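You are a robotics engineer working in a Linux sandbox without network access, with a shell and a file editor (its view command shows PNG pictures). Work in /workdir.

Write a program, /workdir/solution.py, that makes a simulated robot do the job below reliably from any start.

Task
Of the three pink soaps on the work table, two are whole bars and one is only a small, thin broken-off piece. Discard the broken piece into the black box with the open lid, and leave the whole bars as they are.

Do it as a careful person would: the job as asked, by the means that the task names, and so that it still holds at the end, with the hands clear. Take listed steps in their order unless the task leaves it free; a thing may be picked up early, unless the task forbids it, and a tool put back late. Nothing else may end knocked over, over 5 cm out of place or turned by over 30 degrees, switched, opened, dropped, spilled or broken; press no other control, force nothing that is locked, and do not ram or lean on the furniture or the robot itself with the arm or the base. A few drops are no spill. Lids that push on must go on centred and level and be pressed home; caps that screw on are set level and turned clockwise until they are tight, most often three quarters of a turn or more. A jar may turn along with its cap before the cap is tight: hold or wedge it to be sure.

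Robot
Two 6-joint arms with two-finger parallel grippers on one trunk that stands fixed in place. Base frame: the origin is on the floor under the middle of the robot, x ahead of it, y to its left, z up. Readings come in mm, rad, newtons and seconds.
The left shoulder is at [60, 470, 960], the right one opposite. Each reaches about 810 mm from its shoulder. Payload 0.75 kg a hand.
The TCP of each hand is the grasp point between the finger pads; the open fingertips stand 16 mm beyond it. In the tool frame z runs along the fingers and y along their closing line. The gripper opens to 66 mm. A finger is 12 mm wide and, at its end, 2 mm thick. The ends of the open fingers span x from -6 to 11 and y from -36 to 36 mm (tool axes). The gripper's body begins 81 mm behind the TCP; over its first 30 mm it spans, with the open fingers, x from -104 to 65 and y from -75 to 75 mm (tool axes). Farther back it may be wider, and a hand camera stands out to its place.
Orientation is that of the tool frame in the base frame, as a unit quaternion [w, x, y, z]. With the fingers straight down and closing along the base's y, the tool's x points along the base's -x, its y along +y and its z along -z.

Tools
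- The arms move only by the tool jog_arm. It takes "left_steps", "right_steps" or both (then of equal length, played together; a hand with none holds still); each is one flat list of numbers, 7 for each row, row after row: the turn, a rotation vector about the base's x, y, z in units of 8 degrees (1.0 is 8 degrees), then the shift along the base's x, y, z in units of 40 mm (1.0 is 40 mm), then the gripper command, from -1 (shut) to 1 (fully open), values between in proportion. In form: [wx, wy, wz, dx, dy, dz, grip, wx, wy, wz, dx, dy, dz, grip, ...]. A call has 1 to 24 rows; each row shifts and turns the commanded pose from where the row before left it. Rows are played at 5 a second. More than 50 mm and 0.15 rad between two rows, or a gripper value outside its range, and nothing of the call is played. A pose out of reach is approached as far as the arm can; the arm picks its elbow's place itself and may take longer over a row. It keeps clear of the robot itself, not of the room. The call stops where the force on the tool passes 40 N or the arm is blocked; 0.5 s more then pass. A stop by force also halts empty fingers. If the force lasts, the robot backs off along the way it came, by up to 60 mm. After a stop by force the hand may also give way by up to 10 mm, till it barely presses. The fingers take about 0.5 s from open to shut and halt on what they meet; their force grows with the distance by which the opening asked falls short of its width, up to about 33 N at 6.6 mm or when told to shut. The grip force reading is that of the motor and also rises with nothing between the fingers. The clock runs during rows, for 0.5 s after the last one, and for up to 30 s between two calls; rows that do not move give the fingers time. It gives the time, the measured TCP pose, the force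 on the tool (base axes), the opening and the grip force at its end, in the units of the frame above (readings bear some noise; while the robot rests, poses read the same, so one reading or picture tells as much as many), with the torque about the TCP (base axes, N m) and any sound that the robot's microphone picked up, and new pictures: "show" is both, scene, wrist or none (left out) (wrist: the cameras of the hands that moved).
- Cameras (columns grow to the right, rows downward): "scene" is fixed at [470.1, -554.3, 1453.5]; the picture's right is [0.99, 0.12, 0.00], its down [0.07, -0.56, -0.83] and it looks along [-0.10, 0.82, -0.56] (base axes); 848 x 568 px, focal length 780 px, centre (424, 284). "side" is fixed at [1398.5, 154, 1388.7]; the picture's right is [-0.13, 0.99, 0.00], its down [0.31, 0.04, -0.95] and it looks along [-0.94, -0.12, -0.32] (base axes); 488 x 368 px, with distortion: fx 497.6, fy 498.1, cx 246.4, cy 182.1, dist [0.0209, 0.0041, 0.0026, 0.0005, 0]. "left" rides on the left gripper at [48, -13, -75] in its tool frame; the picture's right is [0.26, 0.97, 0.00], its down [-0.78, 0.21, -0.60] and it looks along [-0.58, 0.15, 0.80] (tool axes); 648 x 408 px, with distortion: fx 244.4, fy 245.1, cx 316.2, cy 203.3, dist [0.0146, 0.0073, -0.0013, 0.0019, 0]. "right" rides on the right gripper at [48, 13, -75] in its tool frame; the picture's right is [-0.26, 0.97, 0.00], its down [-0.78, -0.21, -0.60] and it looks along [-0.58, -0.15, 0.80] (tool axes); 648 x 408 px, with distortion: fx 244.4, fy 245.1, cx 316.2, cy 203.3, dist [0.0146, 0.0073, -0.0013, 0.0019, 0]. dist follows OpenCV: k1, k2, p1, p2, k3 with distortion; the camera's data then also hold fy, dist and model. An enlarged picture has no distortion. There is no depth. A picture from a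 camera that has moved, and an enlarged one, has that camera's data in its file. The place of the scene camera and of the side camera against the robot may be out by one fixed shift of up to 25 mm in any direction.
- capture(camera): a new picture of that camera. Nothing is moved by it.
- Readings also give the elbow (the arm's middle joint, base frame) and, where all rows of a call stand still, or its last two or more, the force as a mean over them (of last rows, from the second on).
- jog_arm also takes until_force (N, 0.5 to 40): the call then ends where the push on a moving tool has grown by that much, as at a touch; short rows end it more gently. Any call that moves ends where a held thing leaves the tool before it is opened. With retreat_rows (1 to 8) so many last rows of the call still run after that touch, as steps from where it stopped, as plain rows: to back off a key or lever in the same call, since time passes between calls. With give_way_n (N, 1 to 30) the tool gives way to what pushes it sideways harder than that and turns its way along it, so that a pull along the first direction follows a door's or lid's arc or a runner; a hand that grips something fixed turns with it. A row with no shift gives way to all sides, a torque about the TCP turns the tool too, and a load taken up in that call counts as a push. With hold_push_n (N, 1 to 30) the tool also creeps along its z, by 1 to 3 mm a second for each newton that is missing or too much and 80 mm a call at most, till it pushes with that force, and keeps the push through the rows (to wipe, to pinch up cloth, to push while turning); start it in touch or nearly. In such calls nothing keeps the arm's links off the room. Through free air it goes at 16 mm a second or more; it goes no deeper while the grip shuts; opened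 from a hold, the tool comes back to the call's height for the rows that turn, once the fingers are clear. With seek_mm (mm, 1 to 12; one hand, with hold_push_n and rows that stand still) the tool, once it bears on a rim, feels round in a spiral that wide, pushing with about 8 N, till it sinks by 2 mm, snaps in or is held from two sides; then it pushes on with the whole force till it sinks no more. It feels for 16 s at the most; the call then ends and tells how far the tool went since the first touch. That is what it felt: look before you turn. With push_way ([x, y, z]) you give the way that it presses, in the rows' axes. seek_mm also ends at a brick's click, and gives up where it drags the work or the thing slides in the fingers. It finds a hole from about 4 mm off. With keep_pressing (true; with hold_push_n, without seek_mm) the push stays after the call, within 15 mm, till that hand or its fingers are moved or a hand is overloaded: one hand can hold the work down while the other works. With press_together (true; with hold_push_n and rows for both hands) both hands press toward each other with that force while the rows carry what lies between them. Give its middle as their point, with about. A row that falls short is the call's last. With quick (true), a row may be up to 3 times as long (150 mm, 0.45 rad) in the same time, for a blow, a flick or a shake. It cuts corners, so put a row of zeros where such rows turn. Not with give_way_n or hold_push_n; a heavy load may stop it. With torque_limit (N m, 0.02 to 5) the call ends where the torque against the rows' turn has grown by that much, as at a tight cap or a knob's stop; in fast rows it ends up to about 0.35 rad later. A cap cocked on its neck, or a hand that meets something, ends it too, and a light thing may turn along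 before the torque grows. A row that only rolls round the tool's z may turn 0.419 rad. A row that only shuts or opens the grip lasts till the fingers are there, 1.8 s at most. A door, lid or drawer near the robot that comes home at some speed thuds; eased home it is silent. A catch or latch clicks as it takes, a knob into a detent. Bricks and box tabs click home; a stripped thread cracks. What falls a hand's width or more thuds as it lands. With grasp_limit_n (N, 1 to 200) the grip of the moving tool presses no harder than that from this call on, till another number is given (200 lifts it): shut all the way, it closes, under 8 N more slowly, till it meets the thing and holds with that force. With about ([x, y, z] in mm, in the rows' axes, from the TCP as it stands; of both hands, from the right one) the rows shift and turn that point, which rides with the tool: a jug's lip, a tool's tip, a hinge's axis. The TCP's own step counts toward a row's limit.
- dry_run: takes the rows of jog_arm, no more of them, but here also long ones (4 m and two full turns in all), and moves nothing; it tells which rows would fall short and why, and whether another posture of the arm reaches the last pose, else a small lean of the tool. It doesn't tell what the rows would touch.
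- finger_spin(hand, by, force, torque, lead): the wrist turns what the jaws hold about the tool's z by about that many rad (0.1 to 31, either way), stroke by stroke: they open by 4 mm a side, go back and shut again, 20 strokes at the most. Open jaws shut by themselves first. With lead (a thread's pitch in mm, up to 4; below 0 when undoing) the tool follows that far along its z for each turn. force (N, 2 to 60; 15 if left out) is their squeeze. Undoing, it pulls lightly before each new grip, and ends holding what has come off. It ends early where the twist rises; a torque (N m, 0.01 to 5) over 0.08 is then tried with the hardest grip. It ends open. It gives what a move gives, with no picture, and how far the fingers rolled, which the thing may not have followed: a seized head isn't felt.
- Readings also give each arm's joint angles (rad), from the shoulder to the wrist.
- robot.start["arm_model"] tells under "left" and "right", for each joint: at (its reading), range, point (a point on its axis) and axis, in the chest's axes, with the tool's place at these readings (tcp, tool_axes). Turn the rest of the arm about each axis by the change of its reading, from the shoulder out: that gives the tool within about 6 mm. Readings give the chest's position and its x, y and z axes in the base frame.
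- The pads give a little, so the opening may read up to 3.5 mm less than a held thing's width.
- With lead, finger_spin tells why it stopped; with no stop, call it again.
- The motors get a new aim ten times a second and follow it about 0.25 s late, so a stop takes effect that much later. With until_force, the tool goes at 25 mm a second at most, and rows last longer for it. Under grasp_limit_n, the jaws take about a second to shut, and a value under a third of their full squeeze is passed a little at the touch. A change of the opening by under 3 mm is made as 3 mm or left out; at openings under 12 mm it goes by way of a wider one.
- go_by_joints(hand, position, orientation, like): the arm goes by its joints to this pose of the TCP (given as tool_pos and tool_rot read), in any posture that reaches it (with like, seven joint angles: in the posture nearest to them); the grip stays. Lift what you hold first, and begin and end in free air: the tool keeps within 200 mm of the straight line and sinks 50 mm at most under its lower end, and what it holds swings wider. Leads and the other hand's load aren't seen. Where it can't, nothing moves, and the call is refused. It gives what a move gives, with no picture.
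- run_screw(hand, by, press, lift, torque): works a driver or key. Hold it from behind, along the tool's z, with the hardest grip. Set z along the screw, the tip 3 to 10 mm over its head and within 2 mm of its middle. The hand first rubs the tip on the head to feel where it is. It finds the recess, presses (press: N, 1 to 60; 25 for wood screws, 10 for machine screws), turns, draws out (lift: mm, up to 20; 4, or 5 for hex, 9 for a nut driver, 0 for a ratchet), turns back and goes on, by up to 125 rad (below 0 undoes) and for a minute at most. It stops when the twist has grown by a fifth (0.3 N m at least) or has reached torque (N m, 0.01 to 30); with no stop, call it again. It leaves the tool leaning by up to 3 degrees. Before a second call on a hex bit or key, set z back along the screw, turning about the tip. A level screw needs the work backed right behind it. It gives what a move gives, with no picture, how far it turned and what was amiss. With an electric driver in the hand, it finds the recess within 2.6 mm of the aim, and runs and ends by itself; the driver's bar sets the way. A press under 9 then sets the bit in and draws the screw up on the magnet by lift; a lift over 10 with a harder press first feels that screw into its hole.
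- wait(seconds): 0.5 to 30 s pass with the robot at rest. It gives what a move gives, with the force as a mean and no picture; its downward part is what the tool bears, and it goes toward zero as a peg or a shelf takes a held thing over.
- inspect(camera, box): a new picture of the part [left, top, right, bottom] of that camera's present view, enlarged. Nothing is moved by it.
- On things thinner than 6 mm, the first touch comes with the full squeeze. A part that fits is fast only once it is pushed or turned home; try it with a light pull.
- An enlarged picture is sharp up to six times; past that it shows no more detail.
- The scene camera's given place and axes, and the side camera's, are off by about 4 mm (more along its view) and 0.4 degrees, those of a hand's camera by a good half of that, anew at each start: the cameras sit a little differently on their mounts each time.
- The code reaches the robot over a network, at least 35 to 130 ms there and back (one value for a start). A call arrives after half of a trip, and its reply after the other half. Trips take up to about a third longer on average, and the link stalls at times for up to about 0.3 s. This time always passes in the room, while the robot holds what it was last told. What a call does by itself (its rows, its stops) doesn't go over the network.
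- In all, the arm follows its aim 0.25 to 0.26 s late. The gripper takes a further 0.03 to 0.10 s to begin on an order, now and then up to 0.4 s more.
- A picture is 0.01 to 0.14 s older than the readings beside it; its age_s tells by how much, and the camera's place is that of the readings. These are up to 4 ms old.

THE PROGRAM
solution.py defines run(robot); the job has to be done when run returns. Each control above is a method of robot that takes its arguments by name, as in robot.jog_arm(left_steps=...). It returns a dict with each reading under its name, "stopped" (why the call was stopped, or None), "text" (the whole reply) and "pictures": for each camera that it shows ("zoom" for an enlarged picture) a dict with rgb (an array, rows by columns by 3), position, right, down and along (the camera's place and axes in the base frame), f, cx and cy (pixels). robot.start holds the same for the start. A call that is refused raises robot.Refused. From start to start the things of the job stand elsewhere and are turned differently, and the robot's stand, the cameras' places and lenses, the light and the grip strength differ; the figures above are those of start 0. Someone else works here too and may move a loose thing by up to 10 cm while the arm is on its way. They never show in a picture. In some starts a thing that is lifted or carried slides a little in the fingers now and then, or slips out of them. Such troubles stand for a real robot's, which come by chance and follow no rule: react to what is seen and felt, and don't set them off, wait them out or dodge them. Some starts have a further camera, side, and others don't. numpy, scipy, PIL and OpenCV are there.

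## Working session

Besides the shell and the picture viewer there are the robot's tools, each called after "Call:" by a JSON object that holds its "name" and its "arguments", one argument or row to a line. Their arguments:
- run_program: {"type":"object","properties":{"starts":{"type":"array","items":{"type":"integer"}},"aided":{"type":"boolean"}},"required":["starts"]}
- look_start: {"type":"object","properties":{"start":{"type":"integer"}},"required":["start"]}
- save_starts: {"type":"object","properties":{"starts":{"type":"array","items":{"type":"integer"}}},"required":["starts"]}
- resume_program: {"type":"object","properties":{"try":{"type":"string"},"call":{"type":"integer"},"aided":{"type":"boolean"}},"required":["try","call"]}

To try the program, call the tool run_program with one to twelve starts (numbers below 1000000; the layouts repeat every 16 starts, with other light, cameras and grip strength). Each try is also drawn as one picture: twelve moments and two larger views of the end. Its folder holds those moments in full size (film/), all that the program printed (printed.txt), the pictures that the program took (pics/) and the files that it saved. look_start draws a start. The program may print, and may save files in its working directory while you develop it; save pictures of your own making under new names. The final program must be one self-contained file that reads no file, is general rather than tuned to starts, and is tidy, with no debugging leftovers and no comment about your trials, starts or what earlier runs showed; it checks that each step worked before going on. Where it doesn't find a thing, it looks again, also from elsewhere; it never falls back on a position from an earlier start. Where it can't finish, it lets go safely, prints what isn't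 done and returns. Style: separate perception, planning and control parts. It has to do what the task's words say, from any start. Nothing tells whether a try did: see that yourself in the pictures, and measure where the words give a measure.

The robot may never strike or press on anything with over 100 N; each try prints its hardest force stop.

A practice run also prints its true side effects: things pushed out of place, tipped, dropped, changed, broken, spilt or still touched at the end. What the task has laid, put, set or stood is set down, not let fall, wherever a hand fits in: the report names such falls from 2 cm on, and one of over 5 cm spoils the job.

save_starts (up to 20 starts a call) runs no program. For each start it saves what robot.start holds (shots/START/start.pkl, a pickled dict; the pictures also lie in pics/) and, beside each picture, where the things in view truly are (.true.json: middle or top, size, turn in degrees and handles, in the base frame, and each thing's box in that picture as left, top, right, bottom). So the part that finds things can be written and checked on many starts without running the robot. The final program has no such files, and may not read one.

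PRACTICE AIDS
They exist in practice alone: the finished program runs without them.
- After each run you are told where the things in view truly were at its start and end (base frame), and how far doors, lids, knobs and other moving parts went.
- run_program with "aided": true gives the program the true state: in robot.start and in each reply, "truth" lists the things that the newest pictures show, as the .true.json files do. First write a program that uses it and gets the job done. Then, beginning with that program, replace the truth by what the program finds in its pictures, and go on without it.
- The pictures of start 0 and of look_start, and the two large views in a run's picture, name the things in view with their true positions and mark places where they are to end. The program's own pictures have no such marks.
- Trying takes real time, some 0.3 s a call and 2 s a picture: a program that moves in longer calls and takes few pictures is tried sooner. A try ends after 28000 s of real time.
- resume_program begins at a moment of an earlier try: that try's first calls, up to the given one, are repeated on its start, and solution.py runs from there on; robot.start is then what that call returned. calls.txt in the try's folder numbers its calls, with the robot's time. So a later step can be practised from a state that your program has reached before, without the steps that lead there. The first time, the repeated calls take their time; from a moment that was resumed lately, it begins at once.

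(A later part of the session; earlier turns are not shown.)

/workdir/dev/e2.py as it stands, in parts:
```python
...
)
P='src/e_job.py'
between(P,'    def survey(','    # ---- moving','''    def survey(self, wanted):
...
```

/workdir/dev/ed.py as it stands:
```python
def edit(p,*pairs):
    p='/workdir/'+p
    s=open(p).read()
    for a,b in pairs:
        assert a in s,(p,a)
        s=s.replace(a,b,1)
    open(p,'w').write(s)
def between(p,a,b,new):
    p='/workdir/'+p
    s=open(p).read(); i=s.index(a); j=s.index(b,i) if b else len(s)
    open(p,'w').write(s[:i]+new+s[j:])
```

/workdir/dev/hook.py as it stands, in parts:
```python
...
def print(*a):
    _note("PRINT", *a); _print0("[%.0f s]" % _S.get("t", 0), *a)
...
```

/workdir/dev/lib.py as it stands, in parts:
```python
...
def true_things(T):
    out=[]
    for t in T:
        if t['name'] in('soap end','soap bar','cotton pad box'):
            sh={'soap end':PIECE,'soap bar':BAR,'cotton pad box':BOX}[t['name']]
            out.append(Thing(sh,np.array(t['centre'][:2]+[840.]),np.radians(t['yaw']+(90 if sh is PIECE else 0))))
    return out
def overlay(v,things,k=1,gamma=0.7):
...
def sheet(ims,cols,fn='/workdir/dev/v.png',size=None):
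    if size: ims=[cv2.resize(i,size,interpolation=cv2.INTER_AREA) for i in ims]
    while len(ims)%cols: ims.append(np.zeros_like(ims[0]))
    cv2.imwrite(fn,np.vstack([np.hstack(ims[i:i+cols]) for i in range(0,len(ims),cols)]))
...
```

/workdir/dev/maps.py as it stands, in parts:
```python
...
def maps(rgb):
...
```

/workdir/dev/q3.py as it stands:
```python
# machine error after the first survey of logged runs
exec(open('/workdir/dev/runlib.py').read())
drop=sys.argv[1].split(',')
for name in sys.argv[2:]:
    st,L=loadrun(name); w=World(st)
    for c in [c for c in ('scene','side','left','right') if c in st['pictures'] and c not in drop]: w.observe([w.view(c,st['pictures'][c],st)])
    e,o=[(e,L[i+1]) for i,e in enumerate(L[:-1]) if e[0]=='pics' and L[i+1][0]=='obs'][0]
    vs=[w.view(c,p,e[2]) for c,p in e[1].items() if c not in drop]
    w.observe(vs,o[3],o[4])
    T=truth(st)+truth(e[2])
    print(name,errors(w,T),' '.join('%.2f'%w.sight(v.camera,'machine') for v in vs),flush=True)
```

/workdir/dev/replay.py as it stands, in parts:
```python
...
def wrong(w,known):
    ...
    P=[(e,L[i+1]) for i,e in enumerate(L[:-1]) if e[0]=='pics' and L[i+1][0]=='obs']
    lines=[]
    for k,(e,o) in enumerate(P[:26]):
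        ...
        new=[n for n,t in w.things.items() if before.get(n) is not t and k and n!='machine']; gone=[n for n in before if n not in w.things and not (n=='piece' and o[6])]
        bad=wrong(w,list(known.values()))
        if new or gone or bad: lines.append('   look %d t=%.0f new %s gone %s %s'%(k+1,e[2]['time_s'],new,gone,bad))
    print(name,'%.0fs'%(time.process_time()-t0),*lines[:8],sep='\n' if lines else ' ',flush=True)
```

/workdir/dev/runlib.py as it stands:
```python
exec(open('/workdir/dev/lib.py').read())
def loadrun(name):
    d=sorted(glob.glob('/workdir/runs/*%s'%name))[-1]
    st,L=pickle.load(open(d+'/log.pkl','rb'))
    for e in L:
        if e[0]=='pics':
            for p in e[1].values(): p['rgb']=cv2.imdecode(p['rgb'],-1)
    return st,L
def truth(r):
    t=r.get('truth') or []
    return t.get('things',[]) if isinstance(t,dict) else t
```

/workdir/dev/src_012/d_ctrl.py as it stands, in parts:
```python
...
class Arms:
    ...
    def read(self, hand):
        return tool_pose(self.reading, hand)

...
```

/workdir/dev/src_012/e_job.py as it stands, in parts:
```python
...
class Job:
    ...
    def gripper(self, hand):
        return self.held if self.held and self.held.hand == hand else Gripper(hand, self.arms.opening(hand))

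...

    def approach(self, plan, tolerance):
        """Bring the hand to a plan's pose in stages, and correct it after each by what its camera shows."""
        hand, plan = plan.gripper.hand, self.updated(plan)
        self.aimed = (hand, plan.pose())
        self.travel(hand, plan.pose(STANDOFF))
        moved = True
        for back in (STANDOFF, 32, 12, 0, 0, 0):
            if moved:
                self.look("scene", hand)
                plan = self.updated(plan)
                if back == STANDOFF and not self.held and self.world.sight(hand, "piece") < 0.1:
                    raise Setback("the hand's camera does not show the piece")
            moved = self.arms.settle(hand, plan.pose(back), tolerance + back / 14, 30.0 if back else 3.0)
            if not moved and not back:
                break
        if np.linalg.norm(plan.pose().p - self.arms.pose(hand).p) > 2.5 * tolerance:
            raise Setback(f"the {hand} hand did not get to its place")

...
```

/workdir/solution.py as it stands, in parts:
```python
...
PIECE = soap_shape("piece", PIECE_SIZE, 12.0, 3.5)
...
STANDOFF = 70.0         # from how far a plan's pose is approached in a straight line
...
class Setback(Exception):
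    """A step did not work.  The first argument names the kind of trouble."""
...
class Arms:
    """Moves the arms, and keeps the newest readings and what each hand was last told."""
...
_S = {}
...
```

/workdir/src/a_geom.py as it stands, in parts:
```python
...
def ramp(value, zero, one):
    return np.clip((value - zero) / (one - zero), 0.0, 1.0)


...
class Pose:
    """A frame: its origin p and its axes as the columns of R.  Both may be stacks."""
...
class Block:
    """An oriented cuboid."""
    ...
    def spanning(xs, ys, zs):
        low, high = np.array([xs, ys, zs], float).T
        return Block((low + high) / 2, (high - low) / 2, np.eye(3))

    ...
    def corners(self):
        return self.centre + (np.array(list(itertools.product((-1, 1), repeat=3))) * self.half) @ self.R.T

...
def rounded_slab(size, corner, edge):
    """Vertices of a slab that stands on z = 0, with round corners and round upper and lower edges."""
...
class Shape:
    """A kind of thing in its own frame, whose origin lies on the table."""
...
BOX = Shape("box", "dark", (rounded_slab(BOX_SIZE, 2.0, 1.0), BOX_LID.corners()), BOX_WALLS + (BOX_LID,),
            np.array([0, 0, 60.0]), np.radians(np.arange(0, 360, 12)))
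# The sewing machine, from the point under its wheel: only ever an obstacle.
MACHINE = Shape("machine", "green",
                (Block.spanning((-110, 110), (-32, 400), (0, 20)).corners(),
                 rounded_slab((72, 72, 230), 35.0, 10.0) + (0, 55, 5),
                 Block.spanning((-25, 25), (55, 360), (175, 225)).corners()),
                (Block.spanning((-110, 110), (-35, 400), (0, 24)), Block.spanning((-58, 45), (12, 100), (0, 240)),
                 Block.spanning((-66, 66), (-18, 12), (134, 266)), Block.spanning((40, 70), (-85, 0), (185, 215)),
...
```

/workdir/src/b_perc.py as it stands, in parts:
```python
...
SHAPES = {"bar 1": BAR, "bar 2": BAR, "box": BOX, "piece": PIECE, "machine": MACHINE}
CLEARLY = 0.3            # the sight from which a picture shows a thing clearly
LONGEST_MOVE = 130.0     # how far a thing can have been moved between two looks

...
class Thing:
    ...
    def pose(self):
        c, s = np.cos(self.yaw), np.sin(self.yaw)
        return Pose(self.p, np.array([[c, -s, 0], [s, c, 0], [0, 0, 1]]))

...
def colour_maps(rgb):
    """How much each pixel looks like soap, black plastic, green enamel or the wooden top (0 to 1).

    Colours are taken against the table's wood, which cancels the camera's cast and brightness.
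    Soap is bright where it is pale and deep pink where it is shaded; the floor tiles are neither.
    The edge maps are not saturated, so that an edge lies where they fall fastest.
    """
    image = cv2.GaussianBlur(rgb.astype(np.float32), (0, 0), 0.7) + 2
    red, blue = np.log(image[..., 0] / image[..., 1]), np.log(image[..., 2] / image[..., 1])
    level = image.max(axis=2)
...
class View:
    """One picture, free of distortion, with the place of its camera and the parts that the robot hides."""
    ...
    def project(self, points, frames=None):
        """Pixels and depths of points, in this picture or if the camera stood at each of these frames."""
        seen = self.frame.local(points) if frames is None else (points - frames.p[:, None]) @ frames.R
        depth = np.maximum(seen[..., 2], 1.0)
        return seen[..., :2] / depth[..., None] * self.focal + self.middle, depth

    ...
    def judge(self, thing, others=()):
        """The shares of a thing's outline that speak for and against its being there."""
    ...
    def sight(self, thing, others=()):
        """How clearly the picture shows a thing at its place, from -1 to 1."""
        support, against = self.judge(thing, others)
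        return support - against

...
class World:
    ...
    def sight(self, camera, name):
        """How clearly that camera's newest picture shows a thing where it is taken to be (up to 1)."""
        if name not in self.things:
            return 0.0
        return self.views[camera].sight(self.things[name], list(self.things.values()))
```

View /workdir/dev/v.png

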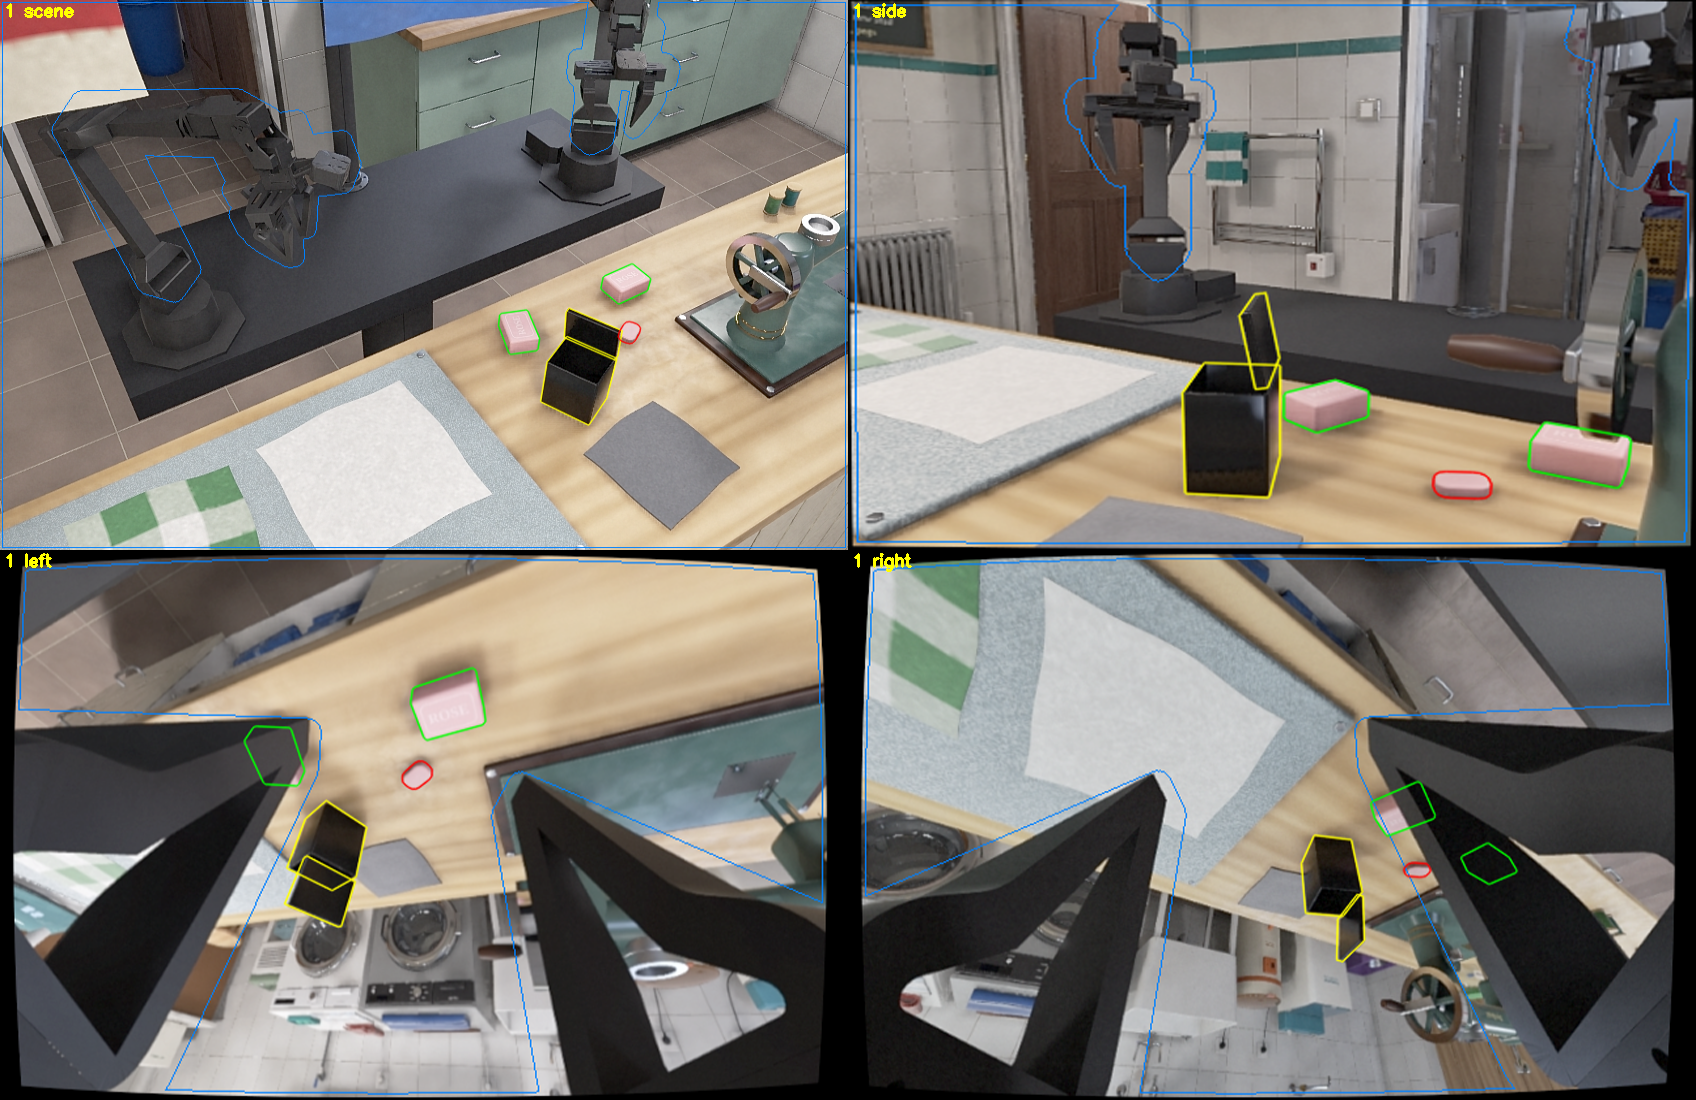

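```bash
cd /workdir && export OMP_NUM_THREADS=1 OPENBLAS_NUM_THREADS=1 && cat > dev/q4.py <<'EOF'
exec(open('/workdir/dev/runlib.py').read())
ims=[]
for name,cam in (('012_start22','scene'),('012_start22','left'),('011_start20','scene'),('011_start8','left')):
    st,L=loadrun(name)
    e,o=[(e,L[i+1]) for i,e in enumerate(L[:-1]) if e[0]=='pics' and L[i+1][0]=='obs'][0]
    T=truth(st)+truth(e[2]); cr=[t for t in T if 'crank' in t['name']][0]
    tb=[t for t in true_things(T) if t.shape is BOX][0]
    m=Thing(MACHINE,np.array(cr['pivot'][:2]+[840.])+(o[2]['box'][0]-tb.p)*[1,1,0],0.)
    vc,fp,fR,sh,rv,op=[x for x in o[1] if x[0]==cam][0]
    v=View(vc,e[1][vc],e[2]); v.frame=Pose(fp,fR); v.open=np.unpackbits(op)[:v.open.size].reshape(v.open.shape)
    print(v.judge(m))
    c=v.project(m.p+[0,100,60])[0]; x0=int(np.clip(c[0]-160,0,v.open.shape[1]-320)); y0=int(np.clip(c[1]-110,0,v.open.shape[0]-220))
    a=overlay(v,[m],2.5)
    v.rgb=(255*np.dstack([v.maps['wood'],v.maps['green'],0*v.maps['green']])).astype(np.uint8); b=overlay(v,[m],2.5)
    ims+=[i[int(y0*2.5):int(y0*2.5)+550,int(x0*2.5):int(x0*2.5)+800] for i in (a,b)]
sheet(ims,2,size=(720,495))
EOF
python dev/q4.py
```

```text
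(0.18334586918354034, 0.11819692701101303)
(0.11066711694002151, 0.05607367306947708)
(0.23249970376491547, 0.28721311688423157)
(0.12960103154182434, 0.12199928611516953)
```

View /workdir/dev/v.png

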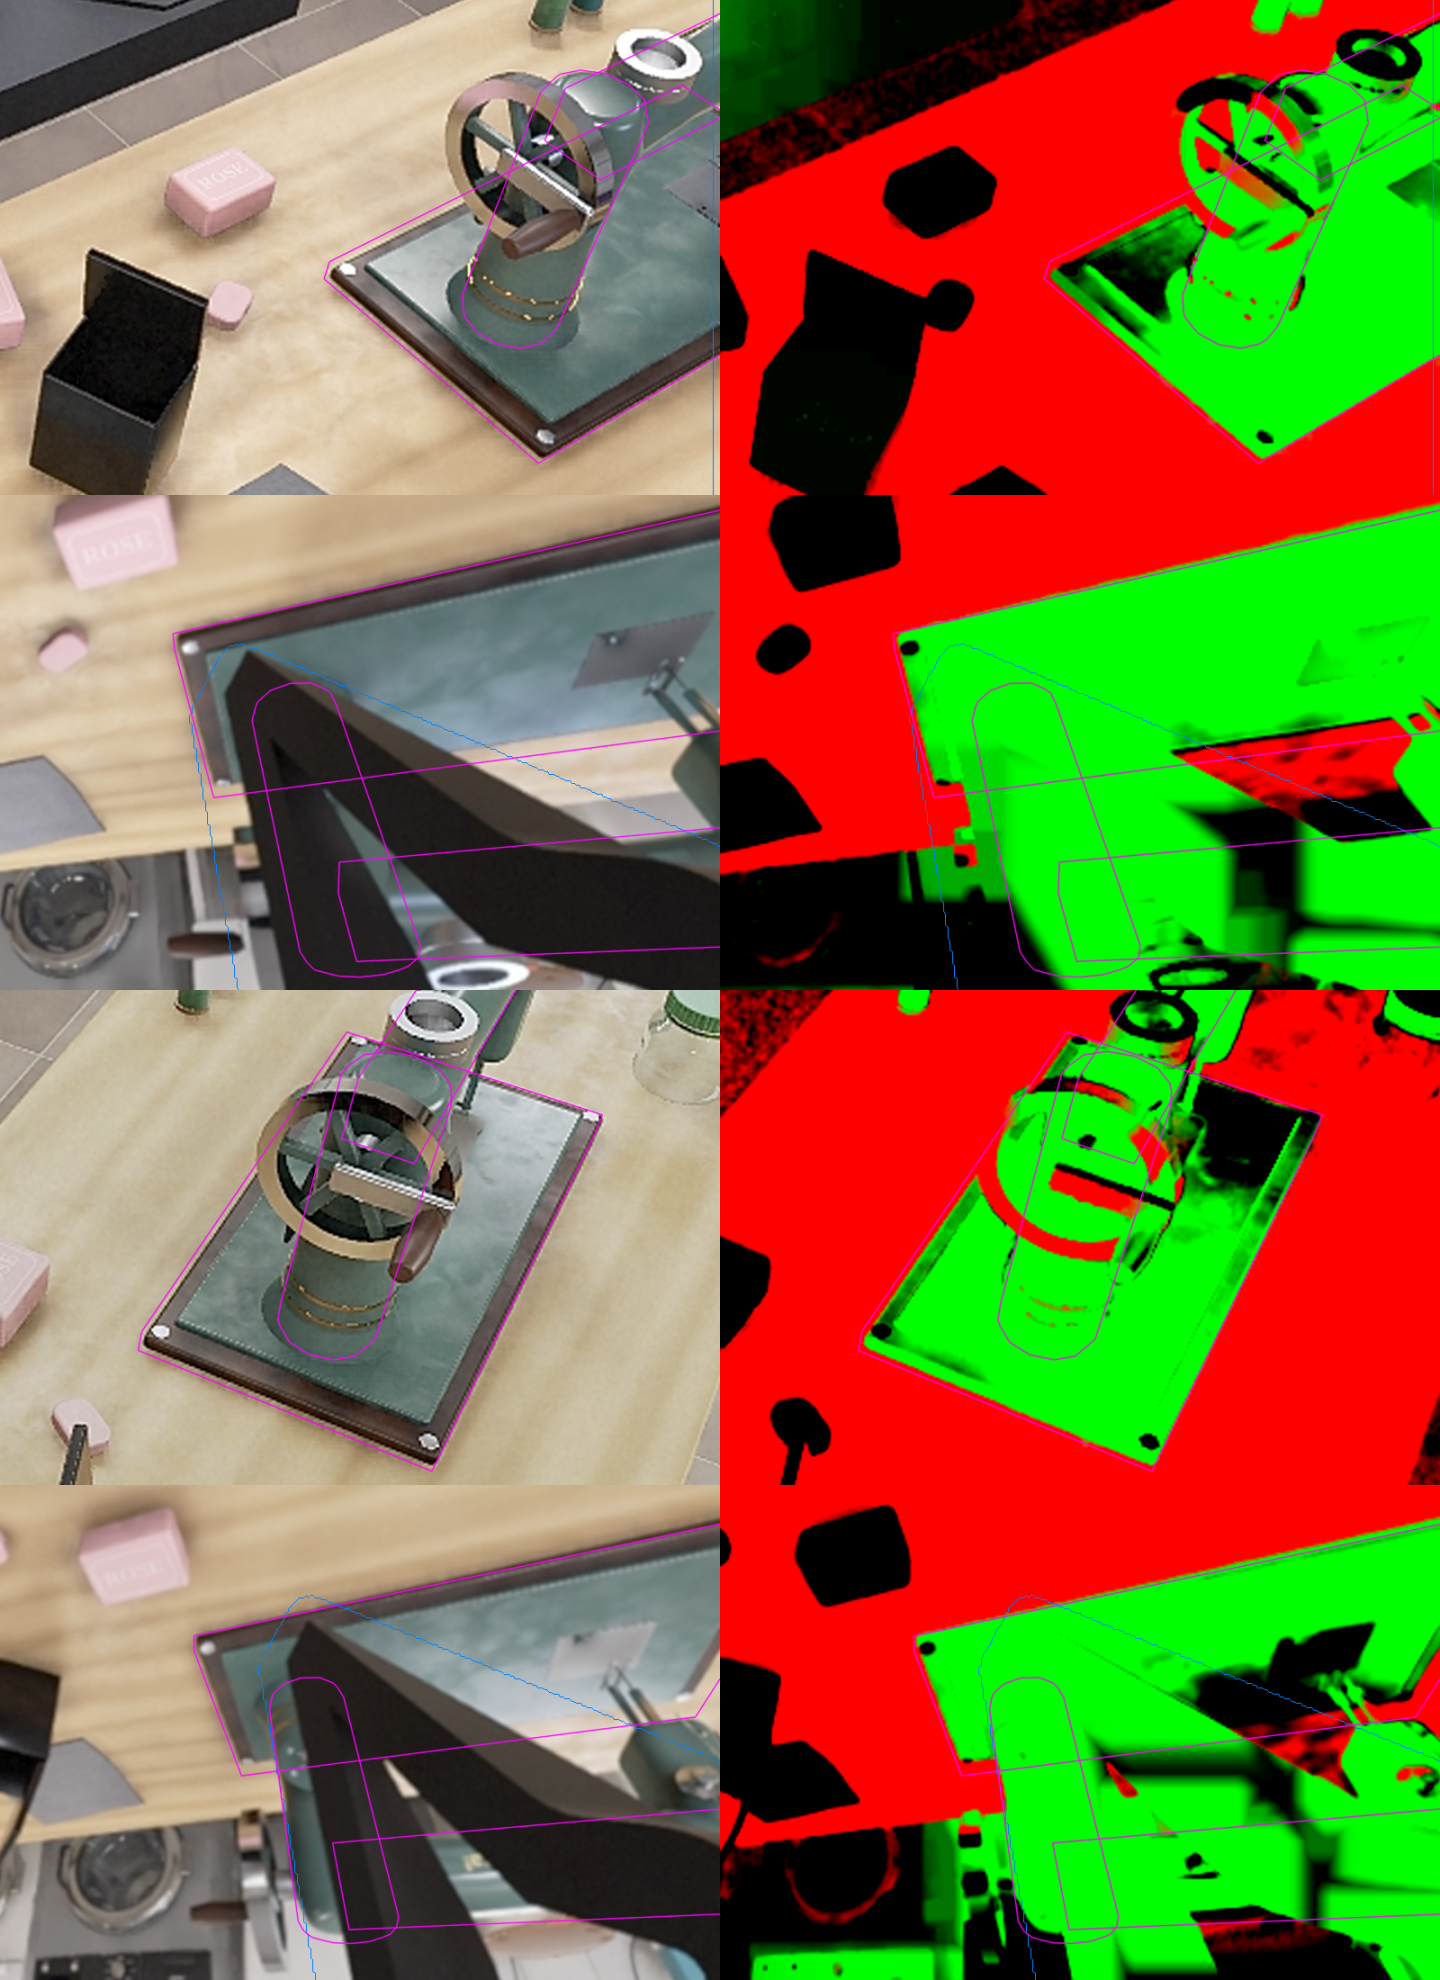

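```bash
cd /workdir && export OMP_NUM_THREADS=1 OPENBLAS_NUM_THREADS=1 && cat > dev/q5.py <<'EOF'
exec(open('/workdir/dev/runlib.py').read())
V=[]
for name in sys.argv[1:]:
    st,L=loadrun(name)
    e,o=[(e,L[i+1]) for i,e in enumerate(L[:-1]) if e[0]=='pics' and L[i+1][0]=='obs'][0]
    T=truth(st)+truth(e[2]); cr=[t for t in T if 'crank' in t['name']][0]
    tb=[t for t in true_things(T) if t.shape is BOX][0]
    p=np.array(cr['pivot'][:2]+[840.])+(o[2]['box'][0]-tb.p)*[1,1,0]
    for vc,fp,fR,sh,rv,op in o[1]:
        v=View(vc,e[1][vc],e[2]); v.frame=Pose(fp,fR); v.open=np.unpackbits(op)[:v.open.size].reshape(v.open.shape)
        v.maps={k:v.maps[k].astype(np.float32) for k in ('green','wood')}; v.rgb=None; V.append((v,p))
def shape(x,parts=3):
    return replace(MACHINE,hulls=(Block.spanning(x[0:2],x[2:4],(0,x[4])).corners(),rounded_slab((x[5],x[5],x[6]),x[5]/2-1,10.)+(0,x[7],5),Block.spanning((-x[8],x[8]),(55,x[9]),x[10:12]).corners())[:parts])
def score(x,parts=3):
    sh=shape(x,parts); return np.mean([v.sight(Thing(sh,p,0.)) for v,p in V])
x=np.array([-107,107,-28,396,14,72,230,55,25,360,175,225.]); best=score(x); print(best)
for step in (8,4,2,1):
    for i in range(len(x)):
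        for s in (step,-step):
            while True:
                y=x.copy(); y[i]+=s; c=score(y)
                if c>best+1e-4: x,best=y,c
                else: break
    print(step,x,best,score(x,1),score(x,2),flush=True)
EOF
python dev/q5.py $(cd runs; ls -d 011* 012*)
```

```text
0.14938184118509526
8 [-107.   99.  -28.  388.   14.   64.  230.   55.    1.  360.  175.  233.] 0.18561015216046145 0.24957122183604952 0.23761216748298467
4 [-107.   99.  -28.  388.   14.   68.  226.   55.   -3.  360.  175.  233.] 0.1951013498467546 0.24957122183604952 0.2505829251373143
2 [-109.  103.  -28.  388.   12.   68.  226.   55.   -3.  358.  175.  233.] 0.20372017378404053 0.2660538538468245 0.26354918308170455
1 [-110.  103.  -28.  388.   11.   69.  226.   55.   -3.  358.  175.  233.] 0.2062882970390092 0.27141376978252085 0.26724637894403713
```

```bash
cd /workdir && export OMP_NUM_THREADS=1 OPENBLAS_NUM_THREADS=1 && python - <<'EOF'
import sys; sys.path.insert(0,'/workdir/dev')
from ed import *
edit('src/a_geom.py',('''(Block.spanning((-110, 110), (-32, 400), (0, 20)).corners(),
                 rounded_slab((72, 72, 230), 35.0, 10.0) + (0, 55, 5),
                 Block.spanning((-25, 25), (55, 360), (175, 225)).corners()),''','''(Block.spanning((-109, 105), (-28, 390), (0, 12)).corners(),
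                 rounded_slab((70, 70, 226), 34.0, 10.0) + (0, 55, 5)),'''))
EOF
R=$(cd runs; ls -d 008* 010* 011* 012*); A=$(echo $R | cut -d' ' -f1-17); B=$(echo $R | cut -d' ' -f18-)
(python dev/q3.py side $A > dev/o1.txt 2>&1 &) ; timeout 560 python dev/q3.py side $B > dev/o2.txt 2>&1; sleep 12; cat dev/o1.txt dev/o2.txt | sed -E 's/common.*me/me/'
```

```text
008_start1 me[1 1 0 0] 0.08 0.46 0.49
008_start2 me[1 2 0 1] 0.00 0.41 0.43
008_start3 me[1 1 0 0] 0.10 0.32 0.34
008_start4 me[4 2 0 1] 0.35 0.45 0.47
008_start5 me[1 0 0 0] 0.00 0.39 0.43
008_start6 me[1 2 0 1] 0.11 0.25 0.31
010_start10 me[ 0 -1  0  1] 0.23 0.40 0.49
010_start11 me[ 1 -1  0  0] 0.45 0.31 0.32
010_start12 me[0 1 0 0] 0.26 0.39 0.48
010_start14 me[-2  1  0  1] 0.00 0.46 0.35
010_start15 me[-2 -1  0  2] 0.23 0.50 0.54
010_start2 me[2 3 0 1] 0.00 0.40 0.48
010_start8 me[-1 -1  0  1] 0.05 0.37 0.34
010_start9 me[-1  1  0  1] 0.04 0.44 0.37
011_start11 me[ 1 -2  0  0] 0.47 0.31 0.39
011_start16 me[-1 -1  0  0] 0.65 0.33 0.24
011_start17 me[-3  3  0  1] 0.00 0.44 0.47
011_start18 me[ 0 -1  0  1] 0.08 0.41 0.46
011_start19 me[ 1 -2  0  0] 0.16 0.43 0.29
011_start20 me[3 2 0 0] 0.35 0.42 0.63
011_start21 me[ 1 -1  0  0] 0.18 0.49 0.43
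011_start8 me[-2 -1  0  1] 0.00 0.37 0.31
012_start22 me[-1 27  0  1] 0.03 0.24 0.10
012_start23 me[ 0 -1  0  1] 0.05 0.48 0.49
012_start24 me[0 2 0 1] 0.24 0.29 0.45
012_start25 me[-2  1  0  1] 0.00 0.48 0.35
012_start26 me[ 0 -3  0  0] 0.00 0.24 0.43
012_start27 me[-1 -1  0  0] 0.00 0.45 0.54
012_start28 me[1 5 0 2] 0.00 0.38 0.52
012_start29 me[0 2 0 1] 0.01 0.45 0.27
012_start30 me[-4  3  0  2] 0.06 0.35 0.51
012_start31 me[1 0 0 1] 0.18 0.48 0.52
012_start32 me[-1  0  0  0] 0.50 0.16 0.39
012_start33 me[2 0 0 0] 0.05 0.47 0.35
```

```bash
cd /workdir && export OMP_NUM_THREADS=1 OPENBLAS_NUM_THREADS=1 && python - <<'EOF'
import sys; sys.path.insert(0,'/workdir/dev')
from ed import *
between('src/b_perc.py','    green = ramp(red, -0.02','def inside_polygon','''    green = ramp(red, -0.02, -0.1) * ramp(level, 0.1, 0.17) * ramp(level, 0.9, 0.75)
    red, blue = red / wood_red, blue / wood_blue
    wood = ramp(magenta, 0.7, 0.4) * ramp(blue, 0.2, 0.45) * ramp(red, 0.15, 0.4) * ramp(level, 0.4, 0.6)
    pink = ramp(magenta, 0.3, 0.7) * ramp(red, 0.3, 0.65)
    machine = (1 - wood) * cv2.dilate(cv2.blur(green, (7, 7)), np.ones((51, 51), np.uint8))
    return {"wood": wood,
            "pink": pink * ramp(level, 0.35, 0.55) * ramp(magenta + level, 1.4, 1.7),
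            "pink edge": np.clip(magenta, -0.5, 1.6) * ramp(level, 0.2, 0.35),
            "held": pink * ramp(level, 0.12, 0.25),
            "held edge": np.clip(magenta, -0.5, 1.2) * ramp(level, 0.1, 0.25),
            "dark": ramp(level, 0.55, 0.25),
            "dark edge": 1.8 * (1 - np.minimum(level, 1.15)),
            "glare": ramp(image[..., 1], 228, 245),
            "green": machine,
            "green edge": machine}


''')
EOF
R=$(cd runs; ls -d 008* 010* 011* 012*); A=$(echo $R | cut -d' ' -f1-17); B=$(echo $R | cut -d' ' -f18-)
(python dev/q3.py side $A > dev/o1.txt 2>&1 &) ; timeout 560 python dev/q3.py side $B > dev/o2.txt 2>&1; sleep 12; cat dev/o1.txt dev/o2.txt | sed -E 's/common.*me/me/'
```

```text
008_start1 me[0 2 0 0] 0.09 0.40 0.46
008_start2 me[0 3 0 1] 0.00 0.39 0.39
008_start3 me[0 0 0 0] 0.10 0.33 0.19
008_start4 me[1 1 0 0] 0.41 0.33 0.55
008_start5 me[1 0 0 0] 0.00 0.39 0.34
008_start6 me[0 6 0 0] 0.06 0.34 0.33
010_start10 me[ 0 -1  0  1] 0.29 0.33 0.46
010_start11 me[ 0 -2  0  0] 0.51 0.37 0.36
010_start12 me[1 2 0 0] 0.29 0.36 0.40
010_start14 me[-2  1  0  1] 0.00 0.49 0.35
010_start15 me[-3  0  0  2] 0.18 0.37 0.38
010_start2 me[0 4 0 1] 0.00 0.35 0.43
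010_start8 me[-2 -1  0  1] 0.05 0.44 0.33
010_start9 me[5 7 0 2] 0.00 0.15 0.27
011_start11 me[ 0 -1  0  0] 0.56 0.38 0.36
011_start16 me[-2  3  0  0] 0.45 0.37 0.30
011_start17 me[-3  3  0  1] 0.00 0.36 0.38
011_start18 me[1 2 0 1] 0.05 0.40 0.39
011_start19 me[ 0 -2  0  0] 0.15 0.40 0.30
011_start20 me[2 3 0 0] 0.58 0.29 0.54
011_start21 me[0 0 0 0] 0.16 0.49 0.30
011_start8 me[-2 -1  0  1] 0.03 0.36 0.28
012_start22 me[1 2 0 2] 0.22 0.35 0.24
012_start23 me[1 0 0 1] 0.06 0.42 0.48
012_start24 me[0 2 0 1] 0.27 0.34 0.35
012_start25 me[-1  1  0  1] 0.00 0.51 0.27
012_start26 me[1 0 0 0] 0.00 0.39 0.40
012_start27 me[ 0 -3  0  0] 0.00 0.47 0.48
012_start28 me[-3  4  0  2] 0.00 0.10 0.19
012_start29 me[ 1 12  0  1] 0.00 0.40 0.20
012_start30 me[-4  2  0  2] 0.05 0.37 0.42
012_start31 me[2 0 0 1] 0.39 0.37 0.49
012_start32 me[-1  1  0  0] 0.61 0.18 0.31
012_start33 me[2 1 0 0] 0.07 0.41 0.22
```

```bash
cd /workdir && export OMP_NUM_THREADS=1 OPENBLAS_NUM_THREADS=1 && python - <<'EOF'
import sys; sys.path.insert(0,'/workdir/dev')
from ed import *
edit('src/b_perc.py',('''    machine = (1 - wood) * cv2.dilate(cv2.blur(green, (7, 7)), np.ones((51, 51), np.uint8))
''','''    near_green = cv2.dilate(cv2.blur(green, (7, 7)), np.ones((51, 51), np.uint8))
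    machine = np.maximum(green, near_green * np.maximum(ramp(level, 0.6, 0.35), 0.55 * (1 - wood)))
'''))
EOF
R=$(cd runs; ls -d 008* 010* 011* 012*); A=$(echo $R | cut -d' ' -f1-17); B=$(echo $R | cut -d' ' -f18-)
(python dev/q3.py side $A > dev/o1.txt 2>&1 &) ; timeout 560 python dev/q3.py side $B > dev/o2.txt 2>&1; sleep 12; cat dev/o1.txt dev/o2.txt | sed -E 's/common.*me/me/'
```

```text
008_start1 me[1 2 0 0] 0.04 0.42 0.48
008_start2 me[2 3 0 1] 0.00 0.41 0.42
008_start3 me[0 1 0 0] 0.11 0.33 0.28
008_start4 me[4 2 0 1] 0.38 0.41 0.45
008_start5 me[1 0 0 0] 0.00 0.38 0.40
008_start6 me[1 1 0 0] 0.10 0.28 0.31
010_start10 me[ 0 -1  0  1] 0.27 0.37 0.47
010_start11 me[ 1 -1  0  1] 0.47 0.39 0.35
010_start12 me[2 2 0 0] 0.27 0.39 0.45
010_start14 me[-2  1  0  1] 0.00 0.48 0.34
010_start15 me[-2 -1  0  2] 0.22 0.45 0.47
010_start2 me[2 3 0 1] 0.00 0.40 0.47
010_start8 me[-2  0  0  1] 0.03 0.41 0.34
010_start9 me[-1  1  0  1] 0.03 0.41 0.31
011_start11 me[ 1 -1  0  1] 0.43 0.41 0.40
011_start16 me[-1  1  0  0] 0.53 0.35 0.33
011_start17 me[-4  3  0  1] 0.00 0.40 0.40
011_start18 me[ 0 -1  0  1] 0.07 0.39 0.42
011_start19 me[ 1 -2  0  0] 0.14 0.41 0.29
011_start20 me[ 2  2  0 -1] 0.49 0.31 0.57
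011_start21 me[ 1 -1  0  0] 0.18 0.49 0.38
011_start8 me[-2  0  0  1] -0.02 0.36 0.32
012_start22 me[1 2 0 1] 0.20 0.32 0.24
012_start23 me[ 0 -1  0  1] 0.06 0.44 0.49
012_start24 me[0 2 0 1] 0.24 0.31 0.42
012_start25 me[-2  1  0  1] 0.00 0.50 0.32
012_start26 me[ 0 -3  0  0] 0.00 0.28 0.42
012_start27 me[-1 -3  0  0] 0.00 0.50 0.51
012_start28 me[0 5 0 1] 0.00 0.36 0.52
012_start29 me[0 2 0 0] 0.01 0.42 0.22
012_start30 me[-4  3  0  2] 0.06 0.41 0.48
012_start31 me[1 0 0 1] 0.19 0.45 0.49
012_start32 me[-1  0  0  0] 0.54 0.19 0.33
012_start33 me[3 0 0 0] 0.06 0.44 0.33
```

```bash
cd /workdir && export OMP_NUM_THREADS=1 OPENBLAS_NUM_THREADS=1 && python - <<'EOF'
import sys; sys.path.insert(0,'/workdir/dev')
from ed import *
edit('src/b_perc.py',('''            "green": machine,
            "green edge": machine}''','''            "machine": machine,
            "machine edge": machine}'''),
('soap, black plastic, green enamel or the wooden top (0 to 1).','the wooden top, soap, black plastic or the green machine (0 to 1).'))
edit('src/a_geom.py',('Shape("machine", "green",','Shape("machine", "machine",'))
s=open('/workdir/dev/replay.py').read()
s=s.replace("        bad=wrong(w","        if o[6] and 'box' in w.things: bs.append('/'.join('%d'%round(100*w.sight(v.camera,'box')) for v in vs))\n        bad=wrong(w").replace("lines=[]","lines=[]; bs=[]").replace("print(name,'%.0fs'%(time.process_time()-t0),","print(name+' %.0fs '%(time.process_time()-t0)+' '.join(bs),")
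open('/workdir/dev/replay.py','w').write(s)
EOF
R=$(cd runs; ls -d 008* 010* 011* 012*); A=$(echo $R | cut -d' ' -f1-17); B=$(echo $R | cut -d' ' -f18-)
(python dev/replay.py side $A > dev/o1.txt 2>&1 &) ; timeout 560 python dev/replay.py side $B > dev/o2.txt 2>&1; sleep 25; cat dev/o1.txt dev/o2.txt
```

```text
008_start1 11s 54/24 57/32 54/17 48/19 46/6 40/19 39/22
008_start2 16s 20/1 21/22 17/22 21/22 -7/25 -6/17 -5/21 -3/-15 -1/-8 2/-7 -9/-4 -6/5 4/6 4/7 11/27 41/23 43/15 45/40/67
   look 11 t=74 new [] gone [] ['box off [-3.  4. -6.]']
   look 12 t=78 new [] gone [] ['box off [ -8.   8. -10.]']
   look 13 t=83 new [] gone [] ['box off [ -7.   8. -10.]']
   look 14 t=90 new [] gone [] ['box off [ 9. 24. -4.]']
   look 15 t=99 new [] gone [] ['box off [ 9. 24. -3.]']
   look 16 t=101 new [] gone [] ['box off [10. 24. -3.]']
   look 17 t=106 new [] gone [] ['box off [ 7. 24. -1.]']
   look 18 t=110 new [] gone [] ['box off [ 8. 24. -0.]']
008_start3 12s 89/13 87/15 87/13 84/15 77/15 73/14
   look 3 t=36 new ['piece'] gone [] []
008_start4 10s 48/0 50/27 49/36 47/36 41/18 37/19 34/19
008_start5 11s 66/0 64/17 63/17 52/7 48/5 45/3
   look 4 t=43 new ['piece'] gone [] []
008_start6 10s 58/18 62/8 51/5 45/9 41/20
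010_start10 15s 42/0 42/9 41/7 43/5 42/4
   look 4 t=33 new ['piece'] gone [] []
010_start11 20s 33/10 33/10 33/0 33/0 33/0 33/0 33/0 33/8 34/48 34/51 34/13 34/12 34/56 33/69
   look 14 t=84 new ['piece'] gone [] ['piece off [ 0. -5.  2.]']
010_start12 17s 66/21 66/22 66/21 58/17 56/19 52/25
010_start14 12s 62/0 66/33 50/41 46/28 46/26
010_start15 15s 64/0 64/15 64/18 56/25 51/19 48/12
010_start2 15s 23/2 18/28 19/33 21/24 19/20
010_start8 42s 60/13 61/47 61/49 61/50 60/58 61/56
010_start9 16s 45/0 44/39 37/40 34/32 32/26
011_start11 14s 34/8 21/42 23/26 17/39 12/28 10/25
011_start16 19s 52/0 49/35 49/31 40/33 25/27 17/32
011_start17 13s 28/21 39/9 22/22 16/8 15/11
011_start18 15s 35/2 31/29 33/22 26/24 27/20 28/20
011_start19 15s 55/0 54/17 52/21 48/17 45/20 46/20
011_start20 15s 65/0 65/26 65/23 58/9 49/15 42/23
011_start21 16s 53/0 54/6 54/15 45/6 41/8 37/17
011_start8 19s 61/6 60/23 61/30 53/24 49/9 45/10
   look 3 t=32 new ['piece'] gone [] []
012_start22 19s 77/0 76/1 76/1 75/26 61/19 57/10
   look 4 t=35 new ['piece'] gone [] []
012_start23 15s 56/6 57/38 56/37 46/32 40/34 37/24
012_start24 15s 67/12 68/26 68/40 67/31 63/18 62/14
012_start25 13s 62/0 63/41 64/39 56/42 56/34 55/30
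012_start26 13s 91/6 89/11 89/13 69/21 63/17
012_start27 12s 71/9 71/47 55/18 53/21 50/18
012_start28 32s 47/22 46/20 36/23 33/18 32/28
012_start29 15s 63/16 68/7 68/5 59/17 53/6 53/3
   look 13 t=73 new [] gone [] ['machine off [ 1. 12.  0.]']
   look 14 t=77 new [] gone [] ['machine off [ 1. 12.  0.]']
   look 15 t=87 new [] gone [] ['machine off [ 1. 12.  0.]']
012_start30 15s 66/0 62/34 62/33 56/25 37/27 36/25
012_start31 16s 64/3 62/17 63/28 50/17 44/24 41/19
012_start32 16s 45/0 36/38 37/47 36/42 33/35 31/33
012_start33 16s 53/26 53/23 53/30 53/20 52/33 53/31
```

```bash
cd /workdir && python - <<'EOF'
import sys; sys.path.insert(0,'/workdir/dev')
from ed import *
edit('src/e_job.py',('''                if back == STANDOFF and not self.held and self.world.sight(hand, "piece") < 0.1:
                    raise Setback("the hand's camera does not show the piece")
''','''                self.check_sight(plan, back)
'''),('''    def approach(self, plan, tolerance):''','''    def check_sight(self, plan, back):
        """The piece has to show in the hand's camera until the fingers come near, the box all the way in."""
        shape, hand = plan.target and plan.target.shape, plan.gripper.hand
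        if shape is PIECE and back == STANDOFF and self.world.sight(hand, "piece") < FAINTLY:
            raise Setback("the hand's camera does not show the piece")
        if shape is BOX and self.world.sight(hand, "box") + self.world.sight("scene", "box") < FAINTLY:
            raise Setback("the cameras do not show the box")

    def approach(self, plan, tolerance):'''))
edit('src/b_perc.py',('''CLEARLY = 0.3            # the sight from which a picture shows a thing clearly
''','''FAINTLY = 0.1            # the sight from which a picture shows a thing at all
CLEARLY = 0.3            # and from which it shows it clearly
'''))
EOF
cat > dev/drop.py <<'EOF'

# ---- development: let the piece go once during the carry ----
_jog1 = Arms._jog
def _jog_drop(self, steps, show="none"):
    job = _S["job"]
    if job.held and not _S.get("dropped") and job.held.hand in steps:
        h = job.held.hand; s = steps[h]
        if np.linalg.norm(s[:, :2].sum(0)) > 60:
            _S["dropped"] = True
            share = 0.25 + 0.75 * (abs(self.robot.start["left_tool_pos"][0]) * 7.3 % 1)
            _jog1(self, {h: s[:max(2, int(share * len(s)))]}, show)
            self.grip[h] = 0.4; _jog1(self, {h: np.zeros((3, 6))})
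            self.grip[h] = -1.0; _jog1(self, {h: np.zeros((3, 6))})
            raise Setback("the arm was stopped", "injected drop at %s share %.2f" % (self.pose(h).p, share))
    _jog1(self, steps, show)
Arms._jog = _jog_drop
EOF
sh dev/build.sh dev && cat dev/drop.py >> solution.py
```

```text
1617 /workdir/solution.py
```

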